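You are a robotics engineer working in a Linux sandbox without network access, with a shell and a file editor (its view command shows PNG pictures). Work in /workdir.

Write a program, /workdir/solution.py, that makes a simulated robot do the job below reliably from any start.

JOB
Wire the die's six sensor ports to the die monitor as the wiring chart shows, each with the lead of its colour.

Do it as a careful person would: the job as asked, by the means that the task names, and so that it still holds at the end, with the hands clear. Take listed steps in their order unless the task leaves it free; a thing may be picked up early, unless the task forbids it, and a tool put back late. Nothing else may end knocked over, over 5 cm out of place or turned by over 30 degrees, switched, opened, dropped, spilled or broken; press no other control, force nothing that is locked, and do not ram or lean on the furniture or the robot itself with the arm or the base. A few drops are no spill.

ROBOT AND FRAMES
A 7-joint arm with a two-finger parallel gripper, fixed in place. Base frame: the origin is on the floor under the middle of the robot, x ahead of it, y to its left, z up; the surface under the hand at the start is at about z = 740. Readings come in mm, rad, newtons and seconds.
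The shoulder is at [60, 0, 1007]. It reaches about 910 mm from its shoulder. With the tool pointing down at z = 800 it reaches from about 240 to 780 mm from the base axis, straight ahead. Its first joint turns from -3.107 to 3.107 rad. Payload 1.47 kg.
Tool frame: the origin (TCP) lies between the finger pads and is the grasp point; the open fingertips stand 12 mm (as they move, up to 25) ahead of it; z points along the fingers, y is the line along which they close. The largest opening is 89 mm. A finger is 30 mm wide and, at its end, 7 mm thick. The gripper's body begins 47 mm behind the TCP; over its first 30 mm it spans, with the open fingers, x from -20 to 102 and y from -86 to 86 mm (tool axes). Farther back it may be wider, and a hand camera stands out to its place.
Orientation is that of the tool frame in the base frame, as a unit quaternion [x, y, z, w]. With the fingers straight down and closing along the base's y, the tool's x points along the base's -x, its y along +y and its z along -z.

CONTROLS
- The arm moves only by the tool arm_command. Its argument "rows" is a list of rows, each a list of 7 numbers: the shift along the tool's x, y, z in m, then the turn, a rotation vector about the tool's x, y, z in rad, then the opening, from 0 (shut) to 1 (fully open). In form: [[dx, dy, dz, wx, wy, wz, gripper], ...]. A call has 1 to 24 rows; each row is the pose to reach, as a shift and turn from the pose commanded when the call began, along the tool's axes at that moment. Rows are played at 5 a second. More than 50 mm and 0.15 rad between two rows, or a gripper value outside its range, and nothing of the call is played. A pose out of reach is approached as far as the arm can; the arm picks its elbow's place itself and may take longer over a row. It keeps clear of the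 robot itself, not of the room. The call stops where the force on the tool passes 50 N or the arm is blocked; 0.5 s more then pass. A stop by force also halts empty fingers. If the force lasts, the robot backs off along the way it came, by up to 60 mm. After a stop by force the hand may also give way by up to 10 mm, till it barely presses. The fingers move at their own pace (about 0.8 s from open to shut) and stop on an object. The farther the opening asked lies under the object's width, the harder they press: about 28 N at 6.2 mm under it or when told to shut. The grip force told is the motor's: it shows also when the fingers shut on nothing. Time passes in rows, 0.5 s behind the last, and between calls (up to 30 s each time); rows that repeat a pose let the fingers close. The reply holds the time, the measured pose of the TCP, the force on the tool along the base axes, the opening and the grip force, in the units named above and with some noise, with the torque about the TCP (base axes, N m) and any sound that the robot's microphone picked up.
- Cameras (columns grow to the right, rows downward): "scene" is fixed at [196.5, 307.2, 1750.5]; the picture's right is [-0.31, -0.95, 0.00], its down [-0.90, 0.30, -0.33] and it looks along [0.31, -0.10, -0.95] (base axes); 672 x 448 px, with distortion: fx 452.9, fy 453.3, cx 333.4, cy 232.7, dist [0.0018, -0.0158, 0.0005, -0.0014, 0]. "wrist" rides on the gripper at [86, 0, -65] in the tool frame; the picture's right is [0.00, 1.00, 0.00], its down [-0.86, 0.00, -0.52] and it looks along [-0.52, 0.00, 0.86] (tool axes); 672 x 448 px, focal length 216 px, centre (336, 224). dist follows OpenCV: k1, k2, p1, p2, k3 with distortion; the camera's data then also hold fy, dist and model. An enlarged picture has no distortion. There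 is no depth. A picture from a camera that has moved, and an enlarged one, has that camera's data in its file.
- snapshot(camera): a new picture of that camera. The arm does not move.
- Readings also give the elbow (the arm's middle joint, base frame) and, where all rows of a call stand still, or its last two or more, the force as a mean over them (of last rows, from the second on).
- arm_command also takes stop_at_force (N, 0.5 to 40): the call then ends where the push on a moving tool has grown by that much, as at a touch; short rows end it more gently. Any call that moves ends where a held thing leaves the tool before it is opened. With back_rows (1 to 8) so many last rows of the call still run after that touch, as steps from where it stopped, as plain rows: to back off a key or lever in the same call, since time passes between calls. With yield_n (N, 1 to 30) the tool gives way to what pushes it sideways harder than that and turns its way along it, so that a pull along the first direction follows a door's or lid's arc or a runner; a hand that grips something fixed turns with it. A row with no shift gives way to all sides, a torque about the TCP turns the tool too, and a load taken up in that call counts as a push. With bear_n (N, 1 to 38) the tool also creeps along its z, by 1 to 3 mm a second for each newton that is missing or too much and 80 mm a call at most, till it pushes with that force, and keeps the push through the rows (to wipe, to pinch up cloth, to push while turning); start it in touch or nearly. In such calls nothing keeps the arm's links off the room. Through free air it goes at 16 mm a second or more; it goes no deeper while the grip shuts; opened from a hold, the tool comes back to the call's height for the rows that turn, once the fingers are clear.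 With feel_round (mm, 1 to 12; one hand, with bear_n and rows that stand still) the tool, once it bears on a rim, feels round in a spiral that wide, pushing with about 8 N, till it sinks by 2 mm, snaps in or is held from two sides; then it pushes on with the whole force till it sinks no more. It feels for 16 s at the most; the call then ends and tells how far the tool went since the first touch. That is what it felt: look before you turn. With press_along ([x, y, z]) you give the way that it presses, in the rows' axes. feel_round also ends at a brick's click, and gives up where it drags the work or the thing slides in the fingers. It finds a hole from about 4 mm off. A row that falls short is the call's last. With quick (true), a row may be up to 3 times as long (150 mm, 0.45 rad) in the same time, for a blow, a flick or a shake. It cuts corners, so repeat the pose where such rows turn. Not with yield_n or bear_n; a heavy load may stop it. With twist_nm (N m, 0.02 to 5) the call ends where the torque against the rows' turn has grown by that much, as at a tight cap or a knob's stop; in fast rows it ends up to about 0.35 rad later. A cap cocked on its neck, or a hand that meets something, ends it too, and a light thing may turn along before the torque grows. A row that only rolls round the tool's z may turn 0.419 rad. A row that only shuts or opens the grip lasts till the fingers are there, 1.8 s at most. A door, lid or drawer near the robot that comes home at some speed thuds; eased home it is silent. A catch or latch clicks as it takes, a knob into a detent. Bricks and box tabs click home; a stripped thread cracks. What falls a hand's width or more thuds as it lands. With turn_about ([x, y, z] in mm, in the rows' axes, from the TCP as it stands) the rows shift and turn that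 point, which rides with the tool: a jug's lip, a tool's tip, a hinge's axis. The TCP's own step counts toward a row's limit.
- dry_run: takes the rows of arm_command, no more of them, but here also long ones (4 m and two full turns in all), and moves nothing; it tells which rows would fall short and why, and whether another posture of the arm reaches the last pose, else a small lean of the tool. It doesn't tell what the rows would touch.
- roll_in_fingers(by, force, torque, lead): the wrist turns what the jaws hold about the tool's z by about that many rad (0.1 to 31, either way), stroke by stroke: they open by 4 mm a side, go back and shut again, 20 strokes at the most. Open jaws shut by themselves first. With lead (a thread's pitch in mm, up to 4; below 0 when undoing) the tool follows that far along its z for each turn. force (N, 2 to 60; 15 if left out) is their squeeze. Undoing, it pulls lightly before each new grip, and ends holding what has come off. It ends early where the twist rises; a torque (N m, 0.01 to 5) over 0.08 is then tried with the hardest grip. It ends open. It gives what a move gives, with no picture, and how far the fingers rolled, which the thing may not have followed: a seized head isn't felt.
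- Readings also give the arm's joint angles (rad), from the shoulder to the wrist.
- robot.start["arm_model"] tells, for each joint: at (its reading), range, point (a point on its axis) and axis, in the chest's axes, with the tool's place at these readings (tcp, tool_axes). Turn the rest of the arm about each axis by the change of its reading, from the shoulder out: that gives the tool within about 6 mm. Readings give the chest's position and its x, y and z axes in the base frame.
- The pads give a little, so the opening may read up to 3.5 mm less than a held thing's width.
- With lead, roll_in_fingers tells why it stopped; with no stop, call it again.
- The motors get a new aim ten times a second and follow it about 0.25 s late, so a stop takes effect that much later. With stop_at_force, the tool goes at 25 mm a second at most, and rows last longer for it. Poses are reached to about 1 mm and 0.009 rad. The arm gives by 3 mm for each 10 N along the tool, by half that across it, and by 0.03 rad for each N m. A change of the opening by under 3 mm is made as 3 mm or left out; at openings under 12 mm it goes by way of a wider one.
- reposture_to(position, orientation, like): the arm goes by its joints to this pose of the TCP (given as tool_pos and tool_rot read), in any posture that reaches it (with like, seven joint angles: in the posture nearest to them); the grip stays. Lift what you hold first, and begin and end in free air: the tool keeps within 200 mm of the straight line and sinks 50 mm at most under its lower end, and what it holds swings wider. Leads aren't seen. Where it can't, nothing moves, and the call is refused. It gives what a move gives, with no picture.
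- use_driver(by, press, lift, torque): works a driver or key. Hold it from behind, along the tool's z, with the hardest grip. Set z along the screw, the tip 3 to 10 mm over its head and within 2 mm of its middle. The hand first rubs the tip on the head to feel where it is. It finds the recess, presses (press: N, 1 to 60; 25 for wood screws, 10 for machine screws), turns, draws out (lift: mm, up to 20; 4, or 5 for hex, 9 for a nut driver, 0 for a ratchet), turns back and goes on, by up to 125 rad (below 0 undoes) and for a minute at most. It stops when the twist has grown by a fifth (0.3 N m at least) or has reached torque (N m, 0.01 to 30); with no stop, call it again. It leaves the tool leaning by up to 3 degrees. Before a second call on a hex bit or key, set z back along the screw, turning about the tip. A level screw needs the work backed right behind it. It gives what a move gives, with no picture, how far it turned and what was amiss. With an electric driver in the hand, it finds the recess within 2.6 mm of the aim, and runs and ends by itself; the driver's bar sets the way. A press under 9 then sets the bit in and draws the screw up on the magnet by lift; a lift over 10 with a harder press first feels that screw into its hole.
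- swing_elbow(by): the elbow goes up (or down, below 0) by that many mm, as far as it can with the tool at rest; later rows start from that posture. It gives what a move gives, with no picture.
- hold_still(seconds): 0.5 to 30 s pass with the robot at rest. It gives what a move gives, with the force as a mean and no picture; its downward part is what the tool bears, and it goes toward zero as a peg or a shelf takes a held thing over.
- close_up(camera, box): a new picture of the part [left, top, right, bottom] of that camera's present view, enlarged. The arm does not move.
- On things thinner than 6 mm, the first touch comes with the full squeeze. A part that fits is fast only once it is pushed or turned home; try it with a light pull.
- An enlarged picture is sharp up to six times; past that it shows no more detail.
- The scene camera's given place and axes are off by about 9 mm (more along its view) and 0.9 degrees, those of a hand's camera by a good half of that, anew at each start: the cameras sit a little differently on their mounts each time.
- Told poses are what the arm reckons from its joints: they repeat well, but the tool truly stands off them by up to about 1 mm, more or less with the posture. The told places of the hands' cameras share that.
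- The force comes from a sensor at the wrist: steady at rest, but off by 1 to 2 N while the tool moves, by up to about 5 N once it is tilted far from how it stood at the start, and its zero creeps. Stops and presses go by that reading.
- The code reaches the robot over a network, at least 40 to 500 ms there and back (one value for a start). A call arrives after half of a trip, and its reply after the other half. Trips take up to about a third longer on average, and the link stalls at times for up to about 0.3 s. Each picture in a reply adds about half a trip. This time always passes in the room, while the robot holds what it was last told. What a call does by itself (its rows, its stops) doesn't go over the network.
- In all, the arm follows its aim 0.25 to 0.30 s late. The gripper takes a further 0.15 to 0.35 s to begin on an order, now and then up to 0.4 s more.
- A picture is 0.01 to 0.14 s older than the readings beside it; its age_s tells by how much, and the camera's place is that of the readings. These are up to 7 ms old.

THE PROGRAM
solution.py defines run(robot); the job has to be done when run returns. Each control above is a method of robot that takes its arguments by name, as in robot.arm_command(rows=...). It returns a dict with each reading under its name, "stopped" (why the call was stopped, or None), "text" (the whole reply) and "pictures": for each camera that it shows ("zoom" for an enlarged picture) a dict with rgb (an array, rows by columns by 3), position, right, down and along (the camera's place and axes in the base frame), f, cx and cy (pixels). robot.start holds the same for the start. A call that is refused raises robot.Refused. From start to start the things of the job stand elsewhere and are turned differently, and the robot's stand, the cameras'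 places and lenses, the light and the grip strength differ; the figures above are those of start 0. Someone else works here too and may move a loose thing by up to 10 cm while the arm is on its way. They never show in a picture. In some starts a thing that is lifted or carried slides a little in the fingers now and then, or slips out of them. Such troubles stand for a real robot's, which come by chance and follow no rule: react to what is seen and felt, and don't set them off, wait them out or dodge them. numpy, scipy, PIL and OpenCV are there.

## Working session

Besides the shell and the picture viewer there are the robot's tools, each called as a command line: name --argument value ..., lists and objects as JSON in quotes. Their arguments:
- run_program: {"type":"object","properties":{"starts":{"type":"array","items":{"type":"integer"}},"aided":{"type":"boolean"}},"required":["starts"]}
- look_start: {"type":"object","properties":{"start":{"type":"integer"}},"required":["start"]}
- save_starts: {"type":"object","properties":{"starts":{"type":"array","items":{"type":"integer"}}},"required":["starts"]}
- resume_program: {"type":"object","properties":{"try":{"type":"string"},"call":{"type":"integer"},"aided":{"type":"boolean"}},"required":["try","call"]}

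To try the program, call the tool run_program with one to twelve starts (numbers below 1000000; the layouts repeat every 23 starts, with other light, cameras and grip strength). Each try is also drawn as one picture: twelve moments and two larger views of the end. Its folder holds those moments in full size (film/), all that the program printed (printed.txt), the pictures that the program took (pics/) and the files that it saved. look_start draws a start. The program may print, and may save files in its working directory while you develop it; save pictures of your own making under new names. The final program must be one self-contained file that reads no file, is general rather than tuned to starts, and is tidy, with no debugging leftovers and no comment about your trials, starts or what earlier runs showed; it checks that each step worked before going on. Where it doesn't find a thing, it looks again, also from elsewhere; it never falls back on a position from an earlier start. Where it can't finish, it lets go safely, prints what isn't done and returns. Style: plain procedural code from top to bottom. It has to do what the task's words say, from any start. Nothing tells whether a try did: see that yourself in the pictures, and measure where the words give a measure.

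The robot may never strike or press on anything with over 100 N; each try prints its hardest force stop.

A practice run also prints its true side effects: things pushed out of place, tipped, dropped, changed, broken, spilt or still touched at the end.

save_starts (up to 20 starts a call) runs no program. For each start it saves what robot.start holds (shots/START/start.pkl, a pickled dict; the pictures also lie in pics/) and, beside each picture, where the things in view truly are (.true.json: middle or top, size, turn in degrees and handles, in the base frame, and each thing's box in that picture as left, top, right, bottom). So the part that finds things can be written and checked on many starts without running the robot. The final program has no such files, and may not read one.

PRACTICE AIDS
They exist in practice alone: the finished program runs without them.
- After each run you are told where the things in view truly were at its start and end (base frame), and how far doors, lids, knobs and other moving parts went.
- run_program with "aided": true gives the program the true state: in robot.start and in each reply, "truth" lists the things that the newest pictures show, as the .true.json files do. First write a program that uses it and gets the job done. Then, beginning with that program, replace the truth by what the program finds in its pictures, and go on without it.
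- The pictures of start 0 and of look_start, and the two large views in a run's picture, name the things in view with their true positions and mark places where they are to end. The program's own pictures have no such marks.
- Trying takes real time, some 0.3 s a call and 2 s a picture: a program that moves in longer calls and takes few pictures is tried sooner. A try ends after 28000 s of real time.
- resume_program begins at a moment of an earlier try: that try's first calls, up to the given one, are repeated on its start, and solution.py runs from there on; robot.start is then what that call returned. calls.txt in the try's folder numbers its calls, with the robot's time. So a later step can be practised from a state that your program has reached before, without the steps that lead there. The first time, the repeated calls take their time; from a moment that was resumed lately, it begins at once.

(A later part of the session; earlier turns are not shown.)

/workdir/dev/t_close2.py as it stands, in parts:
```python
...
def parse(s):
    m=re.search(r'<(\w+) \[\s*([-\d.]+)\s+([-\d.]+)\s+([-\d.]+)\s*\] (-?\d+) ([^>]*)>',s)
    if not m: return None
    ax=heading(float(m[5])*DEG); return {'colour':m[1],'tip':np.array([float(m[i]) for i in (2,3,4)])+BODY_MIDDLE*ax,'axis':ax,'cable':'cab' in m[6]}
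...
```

```bash
cd /workdir && cat src/h_hand.py
```

```text
# ---------------------------------------------------------------- handling a plug

def hand_points(opening):
    """Points on the surface of the fingers, the gripper's body and the camera, in the tool frame."""
    points = [(x, y, z) for x in (45, 70, 91, 112) for y in (-22, 0, 22) for z in (-100, -75, -52)]
    for z in np.arange(25, -96, -6):
        half, out = (np.interp(z, HAND_SLICES[:, 0], HAND_SLICES[:, k]) for k in (1, 2))
        points += [(x, side * (opening / 2 + out), z) for x in (-half, 0, half) for side in (-1, 0, 1)]
    return np.array(points)


def grip_pose(plug, grip, back=GRIP_BACK):
    """The pose that has the fingers' lowest corner on the bench beside a lying plug, so far back from its tip."""
    tilt, roll = grip
    corner = (plug["tip"] - back * plug["axis"]) * [1, 1, 0] + (state["bench"] + 18.5 * abs(np.sin(roll))) * UP
    twist = np.clip(wrap(azimuth(-plug["axis"]) - outward(corner)), -172 * DEG, 172 * DEG)
    angles = np.array([outward(corner) + twist, -tilt, roll])
    return corner - hand_axes(angles) @ FINGER_CORNER, angles


def hand_gap(pos, angles, opening):
    return box_gap(pos + hand_points(opening) @ hand_axes(angles).T).min()


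def grip_for(plug):
    """The first of the grips for which the hand has room and reach at this plug; None if there is none."""
    for grip in GRIPS[:3] if plug.get("cable") else GRIPS:
        pos, angles = grip_pose(plug, grip)
        if hand_gap(pos, angles, PLUG_OPENING) > 2.5 and posture_for(pos + 25 * UP, angles) is not None:
            return grip
    return None


def finger_room(scene, plug, back=GRIP_BACK):
    """How far other leads keep from where the fingers come down beside a plug."""
    across = np.cross(UP, plug["axis"])
    feet = [plug["tip"] - (back - a) * plug["axis"] + side * b * across
            for a in (-1, 4, 9) for b in (10, 13, 17) for side in (-1, 1)]
    return room_at(scene, plug["colour"], np.array(feet)).min()


def hover_over(pos, angles, *heights):
    """Bring the hand to one of these heights over a pose, farther out or in where it can't stand straight over it."""
    return any(swing_to(pos + height * UP + shift * heading(outward(pos)), angles)
               for height in heights for shift in (0, 35, -35, 70, -70))


def come_down(pos, angles):
    """Bring the hand near a pose on the bench. From afar it first goes high over it, clear of the leads that are in."""
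    if state["pos"][2] > state["bench"] + CLEAR_HEIGHT:
        hover_over(pos, angles, CLEAR_HEIGHT - 30, CLEAR_HEIGHT - 80)
    return hover_over(pos, angles, 105)


def look_closely(plug):
    """The plug, or the place on a cable, as the hand sees it now (None if it is gone), and what lies around it."""
    settle()
    view = picture_of(around(body_of(plug), 60))
    scene = map_leads([view], level_grid([*body_of(plug)[:2], state["bench"] + PLUG_RADIUS], 110, 110, 1.0))
    if plug.get("cable"):
        return cable_hold(scene, plug["colour"], plug["tip"] - GRIP_BACK * plug["axis"], plug["axis"]), scene
    near = [found for found in scene["plugs"][plug["colour"]] if np.linalg.norm(body_of(found) - body_of(plug)) < 60]
    fits = ((fit_lying([view], guess, 2.0), least) for guess, least in [*zip(near, [0.5]), (plug, 0.7)])
    return next((found for found, least in fits if found["share"] > least), None), scene


def touch_down(pos, angles):
    """Lower the fingers until they touch. Gives how far over pos they stop."""
    glide(pos - 8 * UP, angles, step=4, stop_at_force=4)
    return state["pos"][2] - pos[2]


def spread(pos, angles):
    """Brush aside what the fingers stand on, by opening them while they press on it lightly."""
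    for opening in (31, 41, 53):
        if hand_gap(pos, angles, opening) > 1:
            glide([*pos[:2], state["pos"][2] - 2], angles, opening)
            touch_down(pos, angles)
    glide(pos + 45 * UP, angles)


def take(plug):
    """Take a lying plug by its body, or a cable, and lift it off the bench. True if the fingers hold it."""
    tolerated = 3.0
    for _ in range(4):
        grip = grip_for(plug)
        if grip is None or not come_down(*grip_pose(plug, grip)):
            break
        set_opening(PLUG_OPENING)
        expected, (plug, scene) = plug, look_closely(plug)
        if plug is None:
            break
        if np.linalg.norm(plug["tip"] - expected["tip"]) > 20 or plug["axis"] @ expected["axis"] < 0.94:
            continue
        grip = grip_for(plug)
        if grip is None:
            break
        tilt, roll = grip
        back = max((GRIP_BACK, GRIP_BACK - 4, GRIP_BACK + 3), key=lambda b: min(finger_room(scene, plug, b), 3))
        pos, angles = grip_pose(plug, grip, back)
        glide(pos + 30 * UP, angles)
        height = touch_down(pos, angles)
        if height > tolerated:
            tolerated = 8.0
            spread(pos, angles)
            continue
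        glide([*pos[:2], state["pos"][2] + (0.4 if roll or plug.get("cable") else 1.3)], angles)
        width = set_opening(0)["width"]
        axis, under = (np.array([-np.cos(t), 0, np.sin(t)]) for t in (tilt, tilt + np.pi / 2))
        tip = FINGER_CORNER + back * axis + (height + 1.5 - PLUG_RADIUS) * under
        state["held"] = {"colour": plug["colour"], "tilt": tilt, "grasp": (tip, axis), "width": width}
        if (1.5 < width < 12 if plug.get("cable") else 12 < width < 18) and carry(state["pos"] + 30 * UP, angles):
            return True
        break
    let_go()
    return False


def holding():
    return state["reply"]["width"] > 0.7 * state["held"]["width"]


def let_go():
    """Open the fingers and lift them clear of the bench."""
    set_opening(PLUG_OPENING + 4)
    rise()


def rise():
    """Lift the hand over the leads that are in, and away from the robot where it is too near for that."""
    pos, angles = state["pos"], state["angles"]
    spare = max(0.0, 270 - np.linalg.norm((pos - SHOULDER)[:2]))
    glide([*(pos + spare * heading(outward(pos)))[:2], max(pos[2], state["bench"] + 135)])
    if pos[2] < state["bench"] + CLEAR_HEIGHT:
        hover_over(np.array([*state["pos"][:2], state["bench"]]), angles, CLEAR_HEIGHT)


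def see_held():
    """Look where the held plug sits in the fingers. True if it can be pushed home like that."""
    tip, axis = state["held"]["grasp"]
    view = picture_of(around(state["pos"] + state["axes"] @ (tip - BODY_MIDDLE * axis), 30))
    tip, axis, match = fit_rims(corrected(dict(view, told=state["camera"][:2])), tip, axis)
    if match < 0.54:
        return False
    state["held"].update(grasp=(tip, axis), match=match)
    spare = (tip - FINGER_CORNER * [-1, 0, 1]) @ axis - PORT_DEPTH
    return 17 * DEG < np.arcsin(axis[2]) < 37 * DEG and spare > 2


def carry(point, angles, force=5):
    """Carry what is held to a point, or as near as the arm reaches. False if it is held back or lost."""
    for share in np.arange(0, 0.6, 0.08):
        pos = point + share * (SHOULDER - point) * [1, 1, 0]
        twist = np.clip(wrap(angles[0] - outward(pos)), -170 * DEG, 170 * DEG)
        reachable = np.array([outward(pos) + twist, *angles[1:]])
        if posture_for(pos, reachable) is not None:
            return glide(pos, reachable, stop_at_force=force) and holding()
    return False


def level(yaw):
    """The hand's angles that keep the held plug level, with its cable leaving toward yaw."""
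    return np.array([yaw, -state["held"]["tilt"], 0])


def hanging(point):
    """The hand's angles for holding a lead high over a point, its cable arching outward."""
    return np.array([outward(point), 20 * DEG, 0])


def hoist(far_end, pinched):
    """Peel the held lead off the bench toward its far end until it hangs free. If it is caught, it is put back.

    A cable that may be pinched under the edge of a box gets a second, firmer pull.
    """
    start, angles = state["pos"], state["angles"]
    for share, height in ((0.4, 0.55), (0.75, 1.0)):
        point = start + share * (far_end - start)
        point = np.array([min(point[0], boxes_middle()[0] - 160), point[1], state["bench"] + height * HANG_HEIGHT])
        attitude = angles if height < 1 else hanging(point)
        if not (carry(point, attitude) or pinched and holding() and carry(point, attitude, 13)):
            if holding():
                carry(start, angles)
                set_down()
            return False
    return True


def land(spot, port):
    """Let the hanging end of the held lead down on a spot, and pay the lead out from there toward a port."""
    before = port - 150 * heading(outward(port))
    top = spot - HANG_OFFSET * heading(outward(spot))
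    middle, run_out = (top + before) / 2, np.linalg.norm((before - top)[:2])
    return all(carry(np.array([*point[:2], state["bench"] + height]), angles) for point, height, angles in (
        (top, HANG_HEIGHT, hanging(top)), (top, TOUCH_HEIGHT, hanging(top)),
        (middle, TOUCH_HEIGHT - 0.52 * run_out, hanging(middle)),
        (before, max(TOUCH_HEIGHT - 1.04 * run_out, 140), [outward(port), 10 * DEG, 0])))


def set_down():
    """Lower what is held onto the bench where the hand is, and let go of it."""
    angles = level(state["angles"][0])
    pos = np.array([*state["pos"][:2], state["bench"] - (hand_axes(angles) @ FINGER_CORNER)[2]])
    glide(pos + 30 * UP, angles, stop_at_force=10)
    touch_down(pos, angles)
    glide(state["pos"] + 1.3 * UP, angles)
    let_go()


def lay(spot, axis):
    """Lay the held plug down at a spot, pointing along axis. False if it had to be let go elsewhere."""
    pos, angles = grip_pose({"tip": spot + BODY_MIDDLE * axis, "axis": axis}, (state["held"]["tilt"], 0))
    start = state["pos"]
    front = np.array([min(start[0], boxes_middle()[0] - 150), start[1], max(start[2], state["bench"] + 100)])
    arrived = carry(front, state["angles"]) and carry(pos + 60 * UP, angles)
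    set_down()
    return arrived


def upright_pose(tip, yaw):
    """The pose that has the held plug pointing straight down with its tip at that place."""
    place, axis = state["held"]["grasp"]
    angles = np.array([yaw, np.pi / 2 - np.arcsin(axis[2]), 0])
    return tip - hand_axes(angles) @ place, angles


def held_tip():
    return state["pos"] + state["axes"] @ state["held"]["grasp"][0]


def port_yaw(name, port):
    """The bearing from which the hand comes to a port: near the arm's own, and between the port's neighbours."""
    return np.clip(outward(port), state["rows"][name][3] - 28 * DEG, state["rows"][name][3] + 28 * DEG)


def stand_off(port):
    """Go to where the hand waits in front of a port."""
    return any(swing_to(*upright_pose(port - back * heading(outward(port)) + height * UP, outward(port)))
               for back, height in ((70, 60), (50, 70), (30, 85)))


def feed(aim, angles, drop):
    """Lower the held plug by a step, or raise it. Gives the force that it then bears.

    Under load the arm gives forward, which would turn the plug in the fingers, so its tip is kept over aim.
    Sideways it yields to the port.
    """
    forward, aside = heading(outward(aim)), heading(outward(aim) + np.pi / 2)
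    force = state["reply"]["contact_force"] - state["weight"]
    ahead = 0.8 * (aim - held_tip()) @ forward - 0.2 * drop * (force[2] > 1)
    shift = ahead * forward + 0.15 * (force @ aside) * aside - drop * UP
    pitch = 0.8 * Rotation.from_matrix(state["axes"].T @ hand_axes(angles)).as_rotvec()[1]
    play([[*(state["axes"].T @ shift / 1000), 0, pitch, 0, state["grip"]]] * 3,
         turn_about=state["held"]["grasp"][0].tolist())
    return load()


def load():
    return state["reply"]["contact_force"][2] - state["weight"][2]


def bear(aim, angles, force, step):
    """Feed the held plug down until it bears this force or clicks. Gives how far it sank since it touched."""
    touched = None
    for _ in range(14):
        if touched is None and load() > 1.5:
            touched = held_tip()[2]
        if load() > force or "snap" in state["sounds"] or held_tip()[2] < aim[2] - 17 or not holding():
            break
        feed(aim, angles, step)
    return 0.0 if touched is None else touched - held_tip()[2]


def relieve(aim, angles):
    """Raise the hand until it no longer presses on the plug."""
    for _ in range(8):
        if load() > 2.5:
            feed(aim, angles, -min(0.7 * load(), 8))


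def push_home(port, yaw, force):
    """Feel for the hole with the plug that hangs just over a port, and push it in. True if it has clicked in."""
    state["weight"] = np.array(settle()["contact_force"])
    state["sounds"] = ""
    aside = heading(outward(port) + np.pi / 2)
    for turn in (None, 0, 180, -60, 120, -120, 60):
        aim = port + state["aside"] * aside + (0 if turn is None else 2.6 * heading(yaw + turn * DEG))
        pos, angles = upright_pose(aim + 3 * UP, yaw)
        glide(pos, angles)
        entered = bear(aim, angles, 8.5, 2.8) > 0.8
        if entered:
            bear(aim, angles, force, 3.5)
        relieve(aim, angles)
        if "snap" in state["sounds"]:
            state["aside"] = (state["aside"] + np.clip((held_tip() - port) @ aside, -2, 2)) / 2
            return True
        for _ in range(6):
            if held_tip()[2] < port[2] + 2:
                feed(aim, angles, -4)
        if entered or not holding():
            break
    return False


def sweep(port, yaw, way):
    """Brush a cable off a port with the held plug's pin, backward (1) or forward (-1)."""
    along = way * heading(yaw)
    for place in (-20 * along + 14 * UP, -20 * along + 1.5 * UP, 25 * along + 1.5 * UP, 8 * UP):
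        glide(*upright_pose(port + place, yaw), step=8, stop_at_force=4)


def leave_port():
    """Let go of a plug that stands in its port, and draw the hand back and up."""
    set_opening(PLUG_OPENING)
    glide(state["pos"] - 35 * state["axes"][:, 2], stop_at_force=8)
    glide(state["pos"] - 45 * heading(state["angles"][0]) + 45 * UP, stop_at_force=8)


def lift_over(port, anchor):
    """Lift the held plug high before its port, so that its cable clears the plugs between there and its other end."""
    high = port + np.sqrt(max(ARCH_SPAN ** 2 - np.sum((port - anchor) ** 2), 130 ** 2)) * UP
    return all(carry(high - back * heading(outward(port)), [outward(port), tilt * DEG, 0])
               for back, tilt in ((120, 10), (20, 20)))


def plug_in(name):
    """Bring the held plug to its port in a box and push it in. Where that fails, the hand comes back with it."""
    colour = state["held"]["colour"]
    port = port_of(colour, name)
    for way in (0, 1, -1):
        if not stand_off(port) or not holding():
            break
        settle()
        track_row(name, picture_of(around(port, 110)), 0.0)
        port = port_of(colour, name)
        if not see_held():
            break
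        yaw = port_yaw(name, port)
        glide(*upright_pose(port - 45 * heading(yaw) + 14 * UP, yaw))
        if way:
            sweep(port, yaw, way)
            see_held()
        over = glide(*upright_pose(port + 5 * UP, yaw), stop_at_force=8) and holding()
        if over and push_home(port, yaw, 27 if way else 21):
            state["plugged"].add((colour, name))
            leave_port()
            return True
        glide(state["pos"] + 10 * UP, stop_at_force=10)
        glide(state["pos"] - 45 * heading(yaw) + 25 * UP, stop_at_force=10)
    swing_to(port - 180 * heading(outward(port)) + 110 * UP, np.array([outward(port), -10 * DEG, 0]))
    return False


def shove(name, aside):
    """Push a box back off a cable with the shut fingers, so far to the left of its middle.

    The fingers push upward too, which takes weight off the box's front edge.
    """
    row = state["rows"][name]
    back, angles = heading(row[3]), np.array([row[3], 45 * DEG, 0])
    face = row[:3] + BOXES[name][0] * back + aside * np.cross(UP, back) - 24 * UP
    pos = face - hand_axes(angles) @ FINGER_CORNER
    set_opening(0)
    if swing_to(pos - 15 * back + 130 * UP, angles):
        glide(pos - 15 * back + 25 * UP, angles)
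        glide(pos - 15 * back, angles, stop_at_force=5)
        weight = np.array(settle()["contact_force"])
        glide(state["pos"] + 15 * back, stop_at_force=5)
        for _ in range(16):
            force = state["reply"]["contact_force"] - weight
            corner = state["pos"] + state["axes"] @ FINGER_CORNER - face
            if corner @ back > SHOVE or corner[2] > 18 or np.linalg.norm(force) > 37:
                break
            glide(state["pos"] + 3.5 * back + np.clip(0.4 * (force[2] - 0.75 * force @ back), -2, 6) * UP)
        glide(state["pos"] - 45 * back)
        rise()
```

```bash
cd /workdir && cat src/i_plan.py src/z_run.py dev/dbg.py
```

```text
# ---------------------------------------------------------------- choosing the next step

def spot_cost(scene, colour, spots):
    """How bad these places are for a loose plug: 0 where it is in easy reach, safe on the bench and by itself."""
    middle, reach = boxes_middle(), np.linalg.norm((spots - SHOULDER)[..., :2], axis=-1)
    lacks = (85 - box_gap(spots), spots[..., 0] - middle[0] + 30, 65 - on_bench(spots),
             np.abs(spots[..., 1] - middle[1]) - 420, 230 - reach, reach - 640)
    wishes = (35 - room_at(scene, colour, spots), 0.25 * (120 - on_bench(spots)))
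    return 3 * np.clip(lacks, 0, None).sum(axis=0) + np.clip(wishes, 0, None).sum(axis=0)


def best_spot(scene, colour, centre, radius, toward):
    """The best place for a loose plug so far from a centre, by preference toward a point: its cost, spot and axis."""
    axes = np.array([heading(turn) for turn in np.arange(60, 300, 1.5) * DEG])
    spots = np.array([*centre[:2], state["bench"] + PLUG_RADIUS]) + radius * axes
    costs = np.mean([spot_cost(scene, colour, spots + shift * axes) for shift in (-25, 0, 25)], axis=0)
    costs += 40 * np.clip(0.7 - axes @ unit((toward - centre) * [1, 1, 0]), 0, None)
    for best in costs.argsort()[:30:2]:
        swivelled = [heading(azimuth(axes[best]) + turn * DEG) for turn in (-25, 25)]
        if all(grip_for({"tip": spots[best] + BODY_MIDDLE * way, "axis": way}) == GRIPS[0] for way in swivelled):
            return costs[best], spots[best], axes[best]
    return costs.min() + 60, spots[costs.argmin()], axes[costs.argmin()]


def landing(scene, colour, name):
    """The cost and the spot for a lead's loose end while its other end goes into that box."""
    return best_spot(scene, colour, port_of(colour, name), PORT_SPAN + 20, port_of(colour, other_box(name)))[:2]


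def far_end(scene, plug):
    """Where the other plug of a loose lead lies, or else its farthest point that is seen."""
    others = [body_of(other) for other in scene["plugs"][plug["colour"]] if other is not plug]
    points = np.vstack([*others] or [body_of(plug), scene["points"][plug["colour"]]])
    return points[np.linalg.norm(points - body_of(plug), axis=1).argmax()]


def box_for(plug):
    """The box that a plug goes into. For a lead's first plug, the other box lies on its cable's side."""
    colour = plug["colour"]
    twist = wrap(azimuth(-plug["axis"]) - outward(plug["tip"]))
    return min(open_ends(colour), key=lambda name: twist * port_of(colour, name)[1])


def span(colour):
    return np.linalg.norm(port_of(colour, "die") - port_of(colour, "monitor"))


def lead_cost(scene, colour):
    """How late a lead's turn is.

    A half plugged lead comes first, and none before those that lie on it, which it would lift onto the boxes.
    Then come leads that reach in between the boxes, and then those with far ports, whose arches stand best.
    """
    offsets = scene["points"][colour] - boxes_middle()
    between = ((offsets[:, 0] > -10) & (np.abs(offsets[:, 1]) < 200)).sum() > 100
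    turn = -900 if len(open_ends(colour)) == 1 else 600 * min(crossings(scene, colour), 2) - 300 * between
    return turn - span(colour) + 150 * state["setbacks"].count(colour)


def hold_cost(scene, plug):
    """How unlikely it is that the fingers get hold of a plug or a cable."""
    failed = sum(np.linalg.norm(body_of(plug) - place) < 30 for place in state["failures"])
    return 10 * np.clip(3 - finger_room(scene, plug), 0, None) + 120 * failed


def best_cable_hold(scene, colour):
    """A hold on a lead's cable that the hand can take, as near to a loose end as may be; None if there is none."""
    points = scene["points"][colour][::40]
    half = len(open_ends(colour)) == 1
    if half:
        points = points[(np.linalg.norm(points - anchor_of(colour), axis=1) > 130) & (box_gap(points) > 25)]
    if not len(points):
        return None
    centre = anchor_of(colour) if half else points.mean(axis=0)
    holds = filter(None, (cable_hold(scene, colour, point, side * (point - centre)) for point in points for side in (1, -1)))
    ranked = sorted(holds, key=lambda hold: 3 * hold_cost(scene, hold) - np.linalg.norm(hold["tip"] - centre))
    return next((hold for hold in ranked[:60] if grip_for(hold)), None)


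def choose(scene):
    """The plug to take next, or the hold on a cable whose plugs can't be taken; None if there is neither."""
    options = []
    for colour, plugs in scene["plugs"].items():
        turn = lead_cost(scene, colour)
        options.append((turn + 260, colour))
        for plug in plugs:
            grip = grip_for(plug)
            if grip:
                cost = turn + hold_cost(scene, plug) + 90 * (grip != GRIPS[0]) + 150 * abs(grip[1])
                if len(open_ends(colour)) == 2:
                    cost += min(landing(scene, colour, box_for(plug))[0], 80)
                options.append((cost, plug))
    ranked = (option for _, option in sorted(options, key=lambda pair: pair[0]))
    return next(filter(None, (best_cable_hold(scene, o) if isinstance(o, str) else o for o in ranked)), None)


# ---------------------------------------------------------------- the job

def begin(robot):
    state.clear()
    state.update(robot=robot, model={key: np.array(value, float) for key, value in robot.start["arm_model"].items()},
                 chest=np.array(robot.start["chest position"], float), grip=1.0, mount=np.zeros(6), bench=740.0,
                 plugged=set(), failures=[], setbacks=[], shoves=[], wiring={}, sounds="", aside=0.0)
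    note(robot.start)
    lens = as_view(robot.start["pictures"]["wrist"])
    state["camera"] = (state["axes"].T @ (lens["eye"] - state["pos"]), state["axes"].T @ lens["axes"], lens)


def free_cable(scene):
    """Push back a box that stands raised on a cable, as long as it stays well within its place. True if it is pushed."""
    name = max(BOXES, key=lambda box: row_ports(state["rows"][box])[:, 2].max())
    row, caught = state["rows"][name], caught_under(scene, name, scene["points"])
    raised = row_ports(row)[:, 2].max() - state["rows"][other_box(name)][2]
    if not len(caught) or raised < (1.0 if caught[:, 0].mean() > BOXES[name][0] + 8 else 1.8):
        return False
    earlier = [was for box, was in state["shoves"] if box == name] + [row]
    moved = row - earlier[0]
    if len(earlier) > 5 or np.linalg.norm(moved[:2]) > 30 or abs(moved[3]) > 18 * DEG:
        return False
    state["shoves"].append((name, row))
    shove(name, np.clip(caught[:, 1].mean(), -85, 85))
    survey_ports()
    return True


def tug(scene, hold):
    """Drag the held cable out into the open, so that its plug follows."""
    colour, place = hold["colour"], hold["tip"] - GRIP_BACK * hold["axis"]
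    centre, radius = place, 150.0
    if len(open_ends(colour)) == 1:
        centre = anchor_of(colour)
        radius = np.clip(np.linalg.norm(place - centre), 230, PORT_SPAN - 60)
    spot = best_spot(scene, colour, centre, radius, boxes_middle() - [300, 0, 0])[1]
    lay(spot, hold["axis"])


def wire(scene, plug):
    """Bring the held plug to its port and plug it in, or else lay it where it can be taken well. True if it is in."""
    colour, name = plug["colour"], box_for(plug)
    port, fit = port_of(colour, name), state["held"]["tilt"] == GRIP_TILT
    if len(open_ends(colour)) == 2:
        centre, radius = landing(scene, colour, name)[1], LEAD_SPAN
        if not hoist(far_end(scene, plug), any(len(caught_under(scene, box, [colour])) for box in BOXES)):
            return False
        ready = land(centre, port) and fit
    else:
        centre, radius = anchor_of(colour), PORT_SPAN - 20
        ready = fit and lift_over(port, centre)
    if ready and plug_in(name):
        return True
    if holding():
        lay(*best_spot(scene, colour, centre, radius, port)[1:])
    return False


def wire_all():
    """Plug in lead after lead, until no port shows empty. After a failed step the bench is seen from another side."""
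    troubles = 0
    for _ in range(45):
        scene = survey_bench((0, 0, 220, -220)[troubles % 4])
        if len(state["plugged"]) == 2 * len(COLOURS) or troubles > 8:
            return
        if scene and not state["plugged"] and free_cable(scene):
            continue
        plug = scene and choose(scene)
        troubles += 1
        if not plug:
            continue
        if not take(plug):
            state["failures"].append(body_of(plug))
        elif plug.get("cable"):
            tug(scene, plug)
        elif wire(scene, plug):
            troubles = 0
        elif state["held"]["tilt"] == GRIP_TILT:
            state["setbacks"].append(plug["colour"])


def do_job():
    """Do what can be done. Gives what is left undone, in words."""
    if not survey_ports():
        return ["no lead is plugged in: the ports of the die and the monitor were not found"]
    if not any(survey_bench(aside) for aside in (0, 120, -120)):
        return ["no lead is plugged in: the hand found no place to see the bench from"]
    state["wiring"] = read_chart()
    if not state["wiring"]:
        return ["no lead is plugged in: the wiring chart could not be read"]
    wire_all()
    return [f"the {colour} lead is not plugged into the {name}" for colour in COLOURS for name in open_ends(colour)]


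def run(robot):
    begin(robot)
    try:
        undone = do_job()
    except robot.Refused as refusal:
        undone = [f"the wiring is unfinished: the robot refused a step ({refusal})"]
        if state["grip"] == 0:
            set_down()
    print("Not done: " + "; ".join(undone) + "." if undone else "All six leads are plugged in as the chart shows.")


import pickle as _pk, time as _tm
np.set_printoptions(precision=1, suppress=True, linewidth=220)
_log = open('log.txt', 'w')
_n = [0]
def _say(*a):
    print(_n[0], '%.0fs' % state.get('reply', {}).get('time', 0), *a, file=_log, flush=True)
def _fmt(x):
    if isinstance(x, dict):
        if 'tip' in x: return '<%s %s %.0f %s>' % (x['colour'], np.round(body_of(x), 1), azimuth(x['axis']) / DEG, ' '.join('%s=%.2f' % (k[:3], x[k]) for k in ('score', 'share', 'cable') if k in x))
        if 'plugs' in x: return 'scene(%s)' % ' '.join('%s%d/%d' % (c[0], len(p), crossings(x, c)) for c, p in x['plugs'].items())
        if 'rgb' in x: return 'view'
        if 'tool_pos' in x: return 'reply'
        return str(x)
    if isinstance(x, (tuple, list)): return '(' + ', '.join(_fmt(v) for v in x) + ')'
    if isinstance(x, np.ndarray): return np.array2string(x, precision=2 if np.abs(x).max() < 4 else 1)
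    if isinstance(x, float): return '%.2f' % x
    return str(x)
def _wrap(name, extra=None, only=None):
    if name not in globals(): return
    f = globals()[name]
    def g(*a, **k):
        r = f(*a, **k)
        if only is None or only(r): _say(name, _fmt(a), k or '', '->', _fmt(r), extra(r) if extra else '')
        return r
    globals()[name] = g
def _rd(r):
    q = state['reply']; return 'pos %s F %s w %s stop %s heard %s' % (state['pos'], q['contact_force'], q['width'], str(q['stopped'])[8:60], q.get('heard'))
for _f in ('choose', 'look_closely', 'plug_in', 'lay', 'survey_bench', 'hoist', 'land', 'lift_over', 'spread', 'tug', 'shove'): _wrap(_f)
_wrap('take', lambda r: (_fmt(state.get('held')), state['reply']['width']) if r else _rd(r))
_see0 = see_held
_wrap('see_held', lambda r: '%s tilt %.1f match %.2f' % (state['held']['grasp'][0], np.arcsin(state['held']['grasp'][1][2]) / DEG, state['held'].get('match', 0)))
_wrap('press', lambda r: 'tip-port %s ' % (held_tip() - min((p for n in BOXES for p in row_ports(state['rows'][n])), key=lambda p: np.linalg.norm(p - held_tip()))) + _rd(r))
def _tp(r):
    port = min((p for n in BOXES for p in row_ports(state['rows'][n])), key=lambda p: np.linalg.norm(p - held_tip()))
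    d = held_tip() - port; y = state['angles'][0]
    return np.array([d @ heading(y), d @ heading(y + np.pi / 2), d[2]])
_wrap('sweep', lambda r: _rd(r))
def _bear(a, ang, f, st):
    r = _bear0(a, ang, f, st); _bl.append('%.1f@%s/%.0fN' % (r, _tp(0), load())); return r
_bear0, bear, _bl = bear, _bear, []
def _after(r):
    out = ' '.join(_bl); _bl.clear()
    if r:
        g = state['held']['grasp']; _see0(); out += ' seen %s tilt %.1f' % (_tp(0), np.arcsin(state['held']['grasp'][1][2]) / DEG); state['held']['grasp'] = g
    return out
_wrap('push_home', _after)
_wrap('glide', lambda r: (_rd(r), state['reply']['joint angles']), lambda r: not r and not (state['pos'][2] < 775 and state['reply']['stopped']))
_wrap('hop', _rd, lambda r: not r)
_wrap('track_row', lambda r: _fmt(list(state['rows'].values())), lambda r: not r)
_wrap('survey_ports', lambda r: (_fmt(state['mount'] * [1, 1, 1, 57.3, 57.3, 57.3]), _fmt([v * [1, 1, 1, 57.3, 180] for v in state.get('rows', {}).values()])))
_wrap('calibrate'); _wrap('read_chart')
class _R:
    def __init__(s, r): s.r = r; s.Refused = r.Refused; s.start = r.start
    def __getattr__(s, k):
        f = getattr(s.r, k)
        def g(**a):
            try: q = f(**a)
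            except s.r.Refused as e:
                _say('REFUSED', k, _fmt(np.array(a.get('position', [0.]))), str(e)[:100]); raise
            _n[0] += 1
            if q.get('heard') and q.get('heard') != 'snap': _say('HEARD', k, q.get('heard'))
            if 'width' in q: _snaps[_n[0]] = {k: (set(v) if isinstance(v, set) else dict(v) if k in ('rows', 'held') else list(v) if isinstance(v, list) else v) for k, v in state.items() if k not in ('robot', 'reply', 'camera', 'model')}
            return q
        return g
_snaps = {}
_bad = [0]
class _Abort(Exception): pass
def _count(name):
    f = globals()[name]
    def g(*a, **k):
        r = f(*a, **k)
        if not r:
            _bad[0] += 1
            if _bad[0] >= globals().get('_MAXBAD', 8): raise _Abort
        return r
    globals()[name] = g
for _f in ('take', 'wire'): _count(_f)
_wrap('carry', _rd, lambda r: not r)
def _dump(name, obj): _pk.dump(obj, open(name + '.pkl', 'wb'))
def _things(r):
    t = r.get('truth') or []
    return t['things'] if isinstance(t, dict) else t
_run0 = run
def run(robot):
    t = _tm.time()
    try: globals().get('_main', _run0)(_R(robot))
    except _Abort: print('aborted')
    finally:
        _dump('snaps', (_snaps, state.get('camera'), state.get('model')))
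        print('plugged', len(state['plugged']), 'bad', _bad[0], 'real %.0f' % (_tm.time() - t))
def _resume(robot, run, n):
    snaps, cam, model = _pk.load(open('/workdir/runs/%s/snaps.pkl' % run, 'rb'))
    state['sounds'] = ''; state.update(snaps[n]); state.update(robot=robot, camera=cam, model=model); _n[0] = n
    note(robot.start)
```

```bash
cd /workdir && cat src/*.py > /tmp/s.py && python3 - <<'E'
import ast,re,collections
src=open('/tmp/s.py').read()
t=ast.parse(src)
top=set()
for n in t.body:
    if isinstance(n,ast.FunctionDef): top.add(n.name)
    elif isinstance(n,ast.Assign):
        for x in ast.walk(n):
            if isinstance(x,ast.Name) and isinstance(x.ctx,ast.Store): top.add(x.id)
used=collections.Counter(x.id for x in ast.walk(t) if isinstance(x,ast.Name) and isinstance(x.ctx,ast.Load))
print('unused',[n for n in top if not used[n]])
for f in t.body:
    if isinstance(f,ast.FunctionDef):
        st={x.id for x in ast.walk(f) if isinstance(x,ast.Name) and isinstance(x.ctx,ast.Store)}|{a.arg for x in ast.walk(f) if isinstance(x,ast.arguments) for a in x.args}
        ld={x.id for x in ast.walk(f) if isinstance(x,ast.Name) and isinstance(x.ctx,ast.Load)}
        if st&top: print('shadow',f.name,st&top)
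        if st-ld-{'_'}: print('unusedlocal',f.name,st-ld-{'_'})
        if not ast.get_docstring(f): print('nodoc',f.name,f.end_lineno-f.lineno)
for i,l in enumerate(src.split('\n'),1):
    if len(l)>120: print(i,len(l),l[:80])
print(sorted(set(re.findall(r'state\["(\w+)"\]',src))))
E
python3 -m pyflakes /tmp/s.py 2>&1 | head; ls runs | tail -3; ls runs/028_start97
```

```text
unused ['run', 'at_height']
nodoc unit 2
nodoc wrap 1
nodoc azimuth 1
nodoc heading 1
nodoc hand_angles 2
shadow note {'around'}
nodoc play 2
nodoc set_opening 2
nodoc settle 1
nodoc as_view 3
nodoc project 2
nodoc around 1
shadow find_rows {'span'}
nodoc free_ports 1
nodoc boxes_middle 1
nodoc row_corners 1
shadow find_boxes {'level'}
shadow likeness {'spread'}
shadow colour_map {'level'}
nodoc body_of 1
shadow plug_outline {'outward'}
shadow fit_outline {'outward', 'level', 'spread'}
shadow fit_lying {'rise'}
shadow chart_in {'level'}
nodoc port_of 1
nodoc other_box 1
shadow find_edge {'level'}
nodoc hand_gap 1
nodoc holding 1
shadow hoist {'far_end'}
nodoc held_tip 1
nodoc load 1
nodoc span 1
nodoc begin 7
nodoc run 8
21 122 HAND_SLICES = np.array([(-95, 40, 45), (-47, 22, 42), (-36, 15, 35), (-20, 15, 2
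612 122                                 (1.0, (0.7, 0.1, 0.06, 0.3), (2, 1, 2, 2)), (1.0
805 122     return ndimage.map_coordinates(scene["room"][colour], cells.reshape(2, -1), 
1316 125     holds = filter(None, (cable_hold(scene, colour, point, side * (point - centr
1351 121     """Push back a box that stands raised on a cable, as long as it stays well w
['angles', 'aside', 'axes', 'bench', 'camera', 'chest', 'edge', 'failures', 'grey', 'grip', 'held', 'model', 'mount', 'plugged', 'pos', 'reply', 'robot', 'rows', 'setbacks', 'shoves', 'sounds', 'weight', 'wiring', 'yaw_near']
python3.13: No module named pyflakes
028_start94
028_start95
028_start97
calls.txt
film
film.png
log.txt
pics
printed.txt
snaps.pkl
solution.py
```

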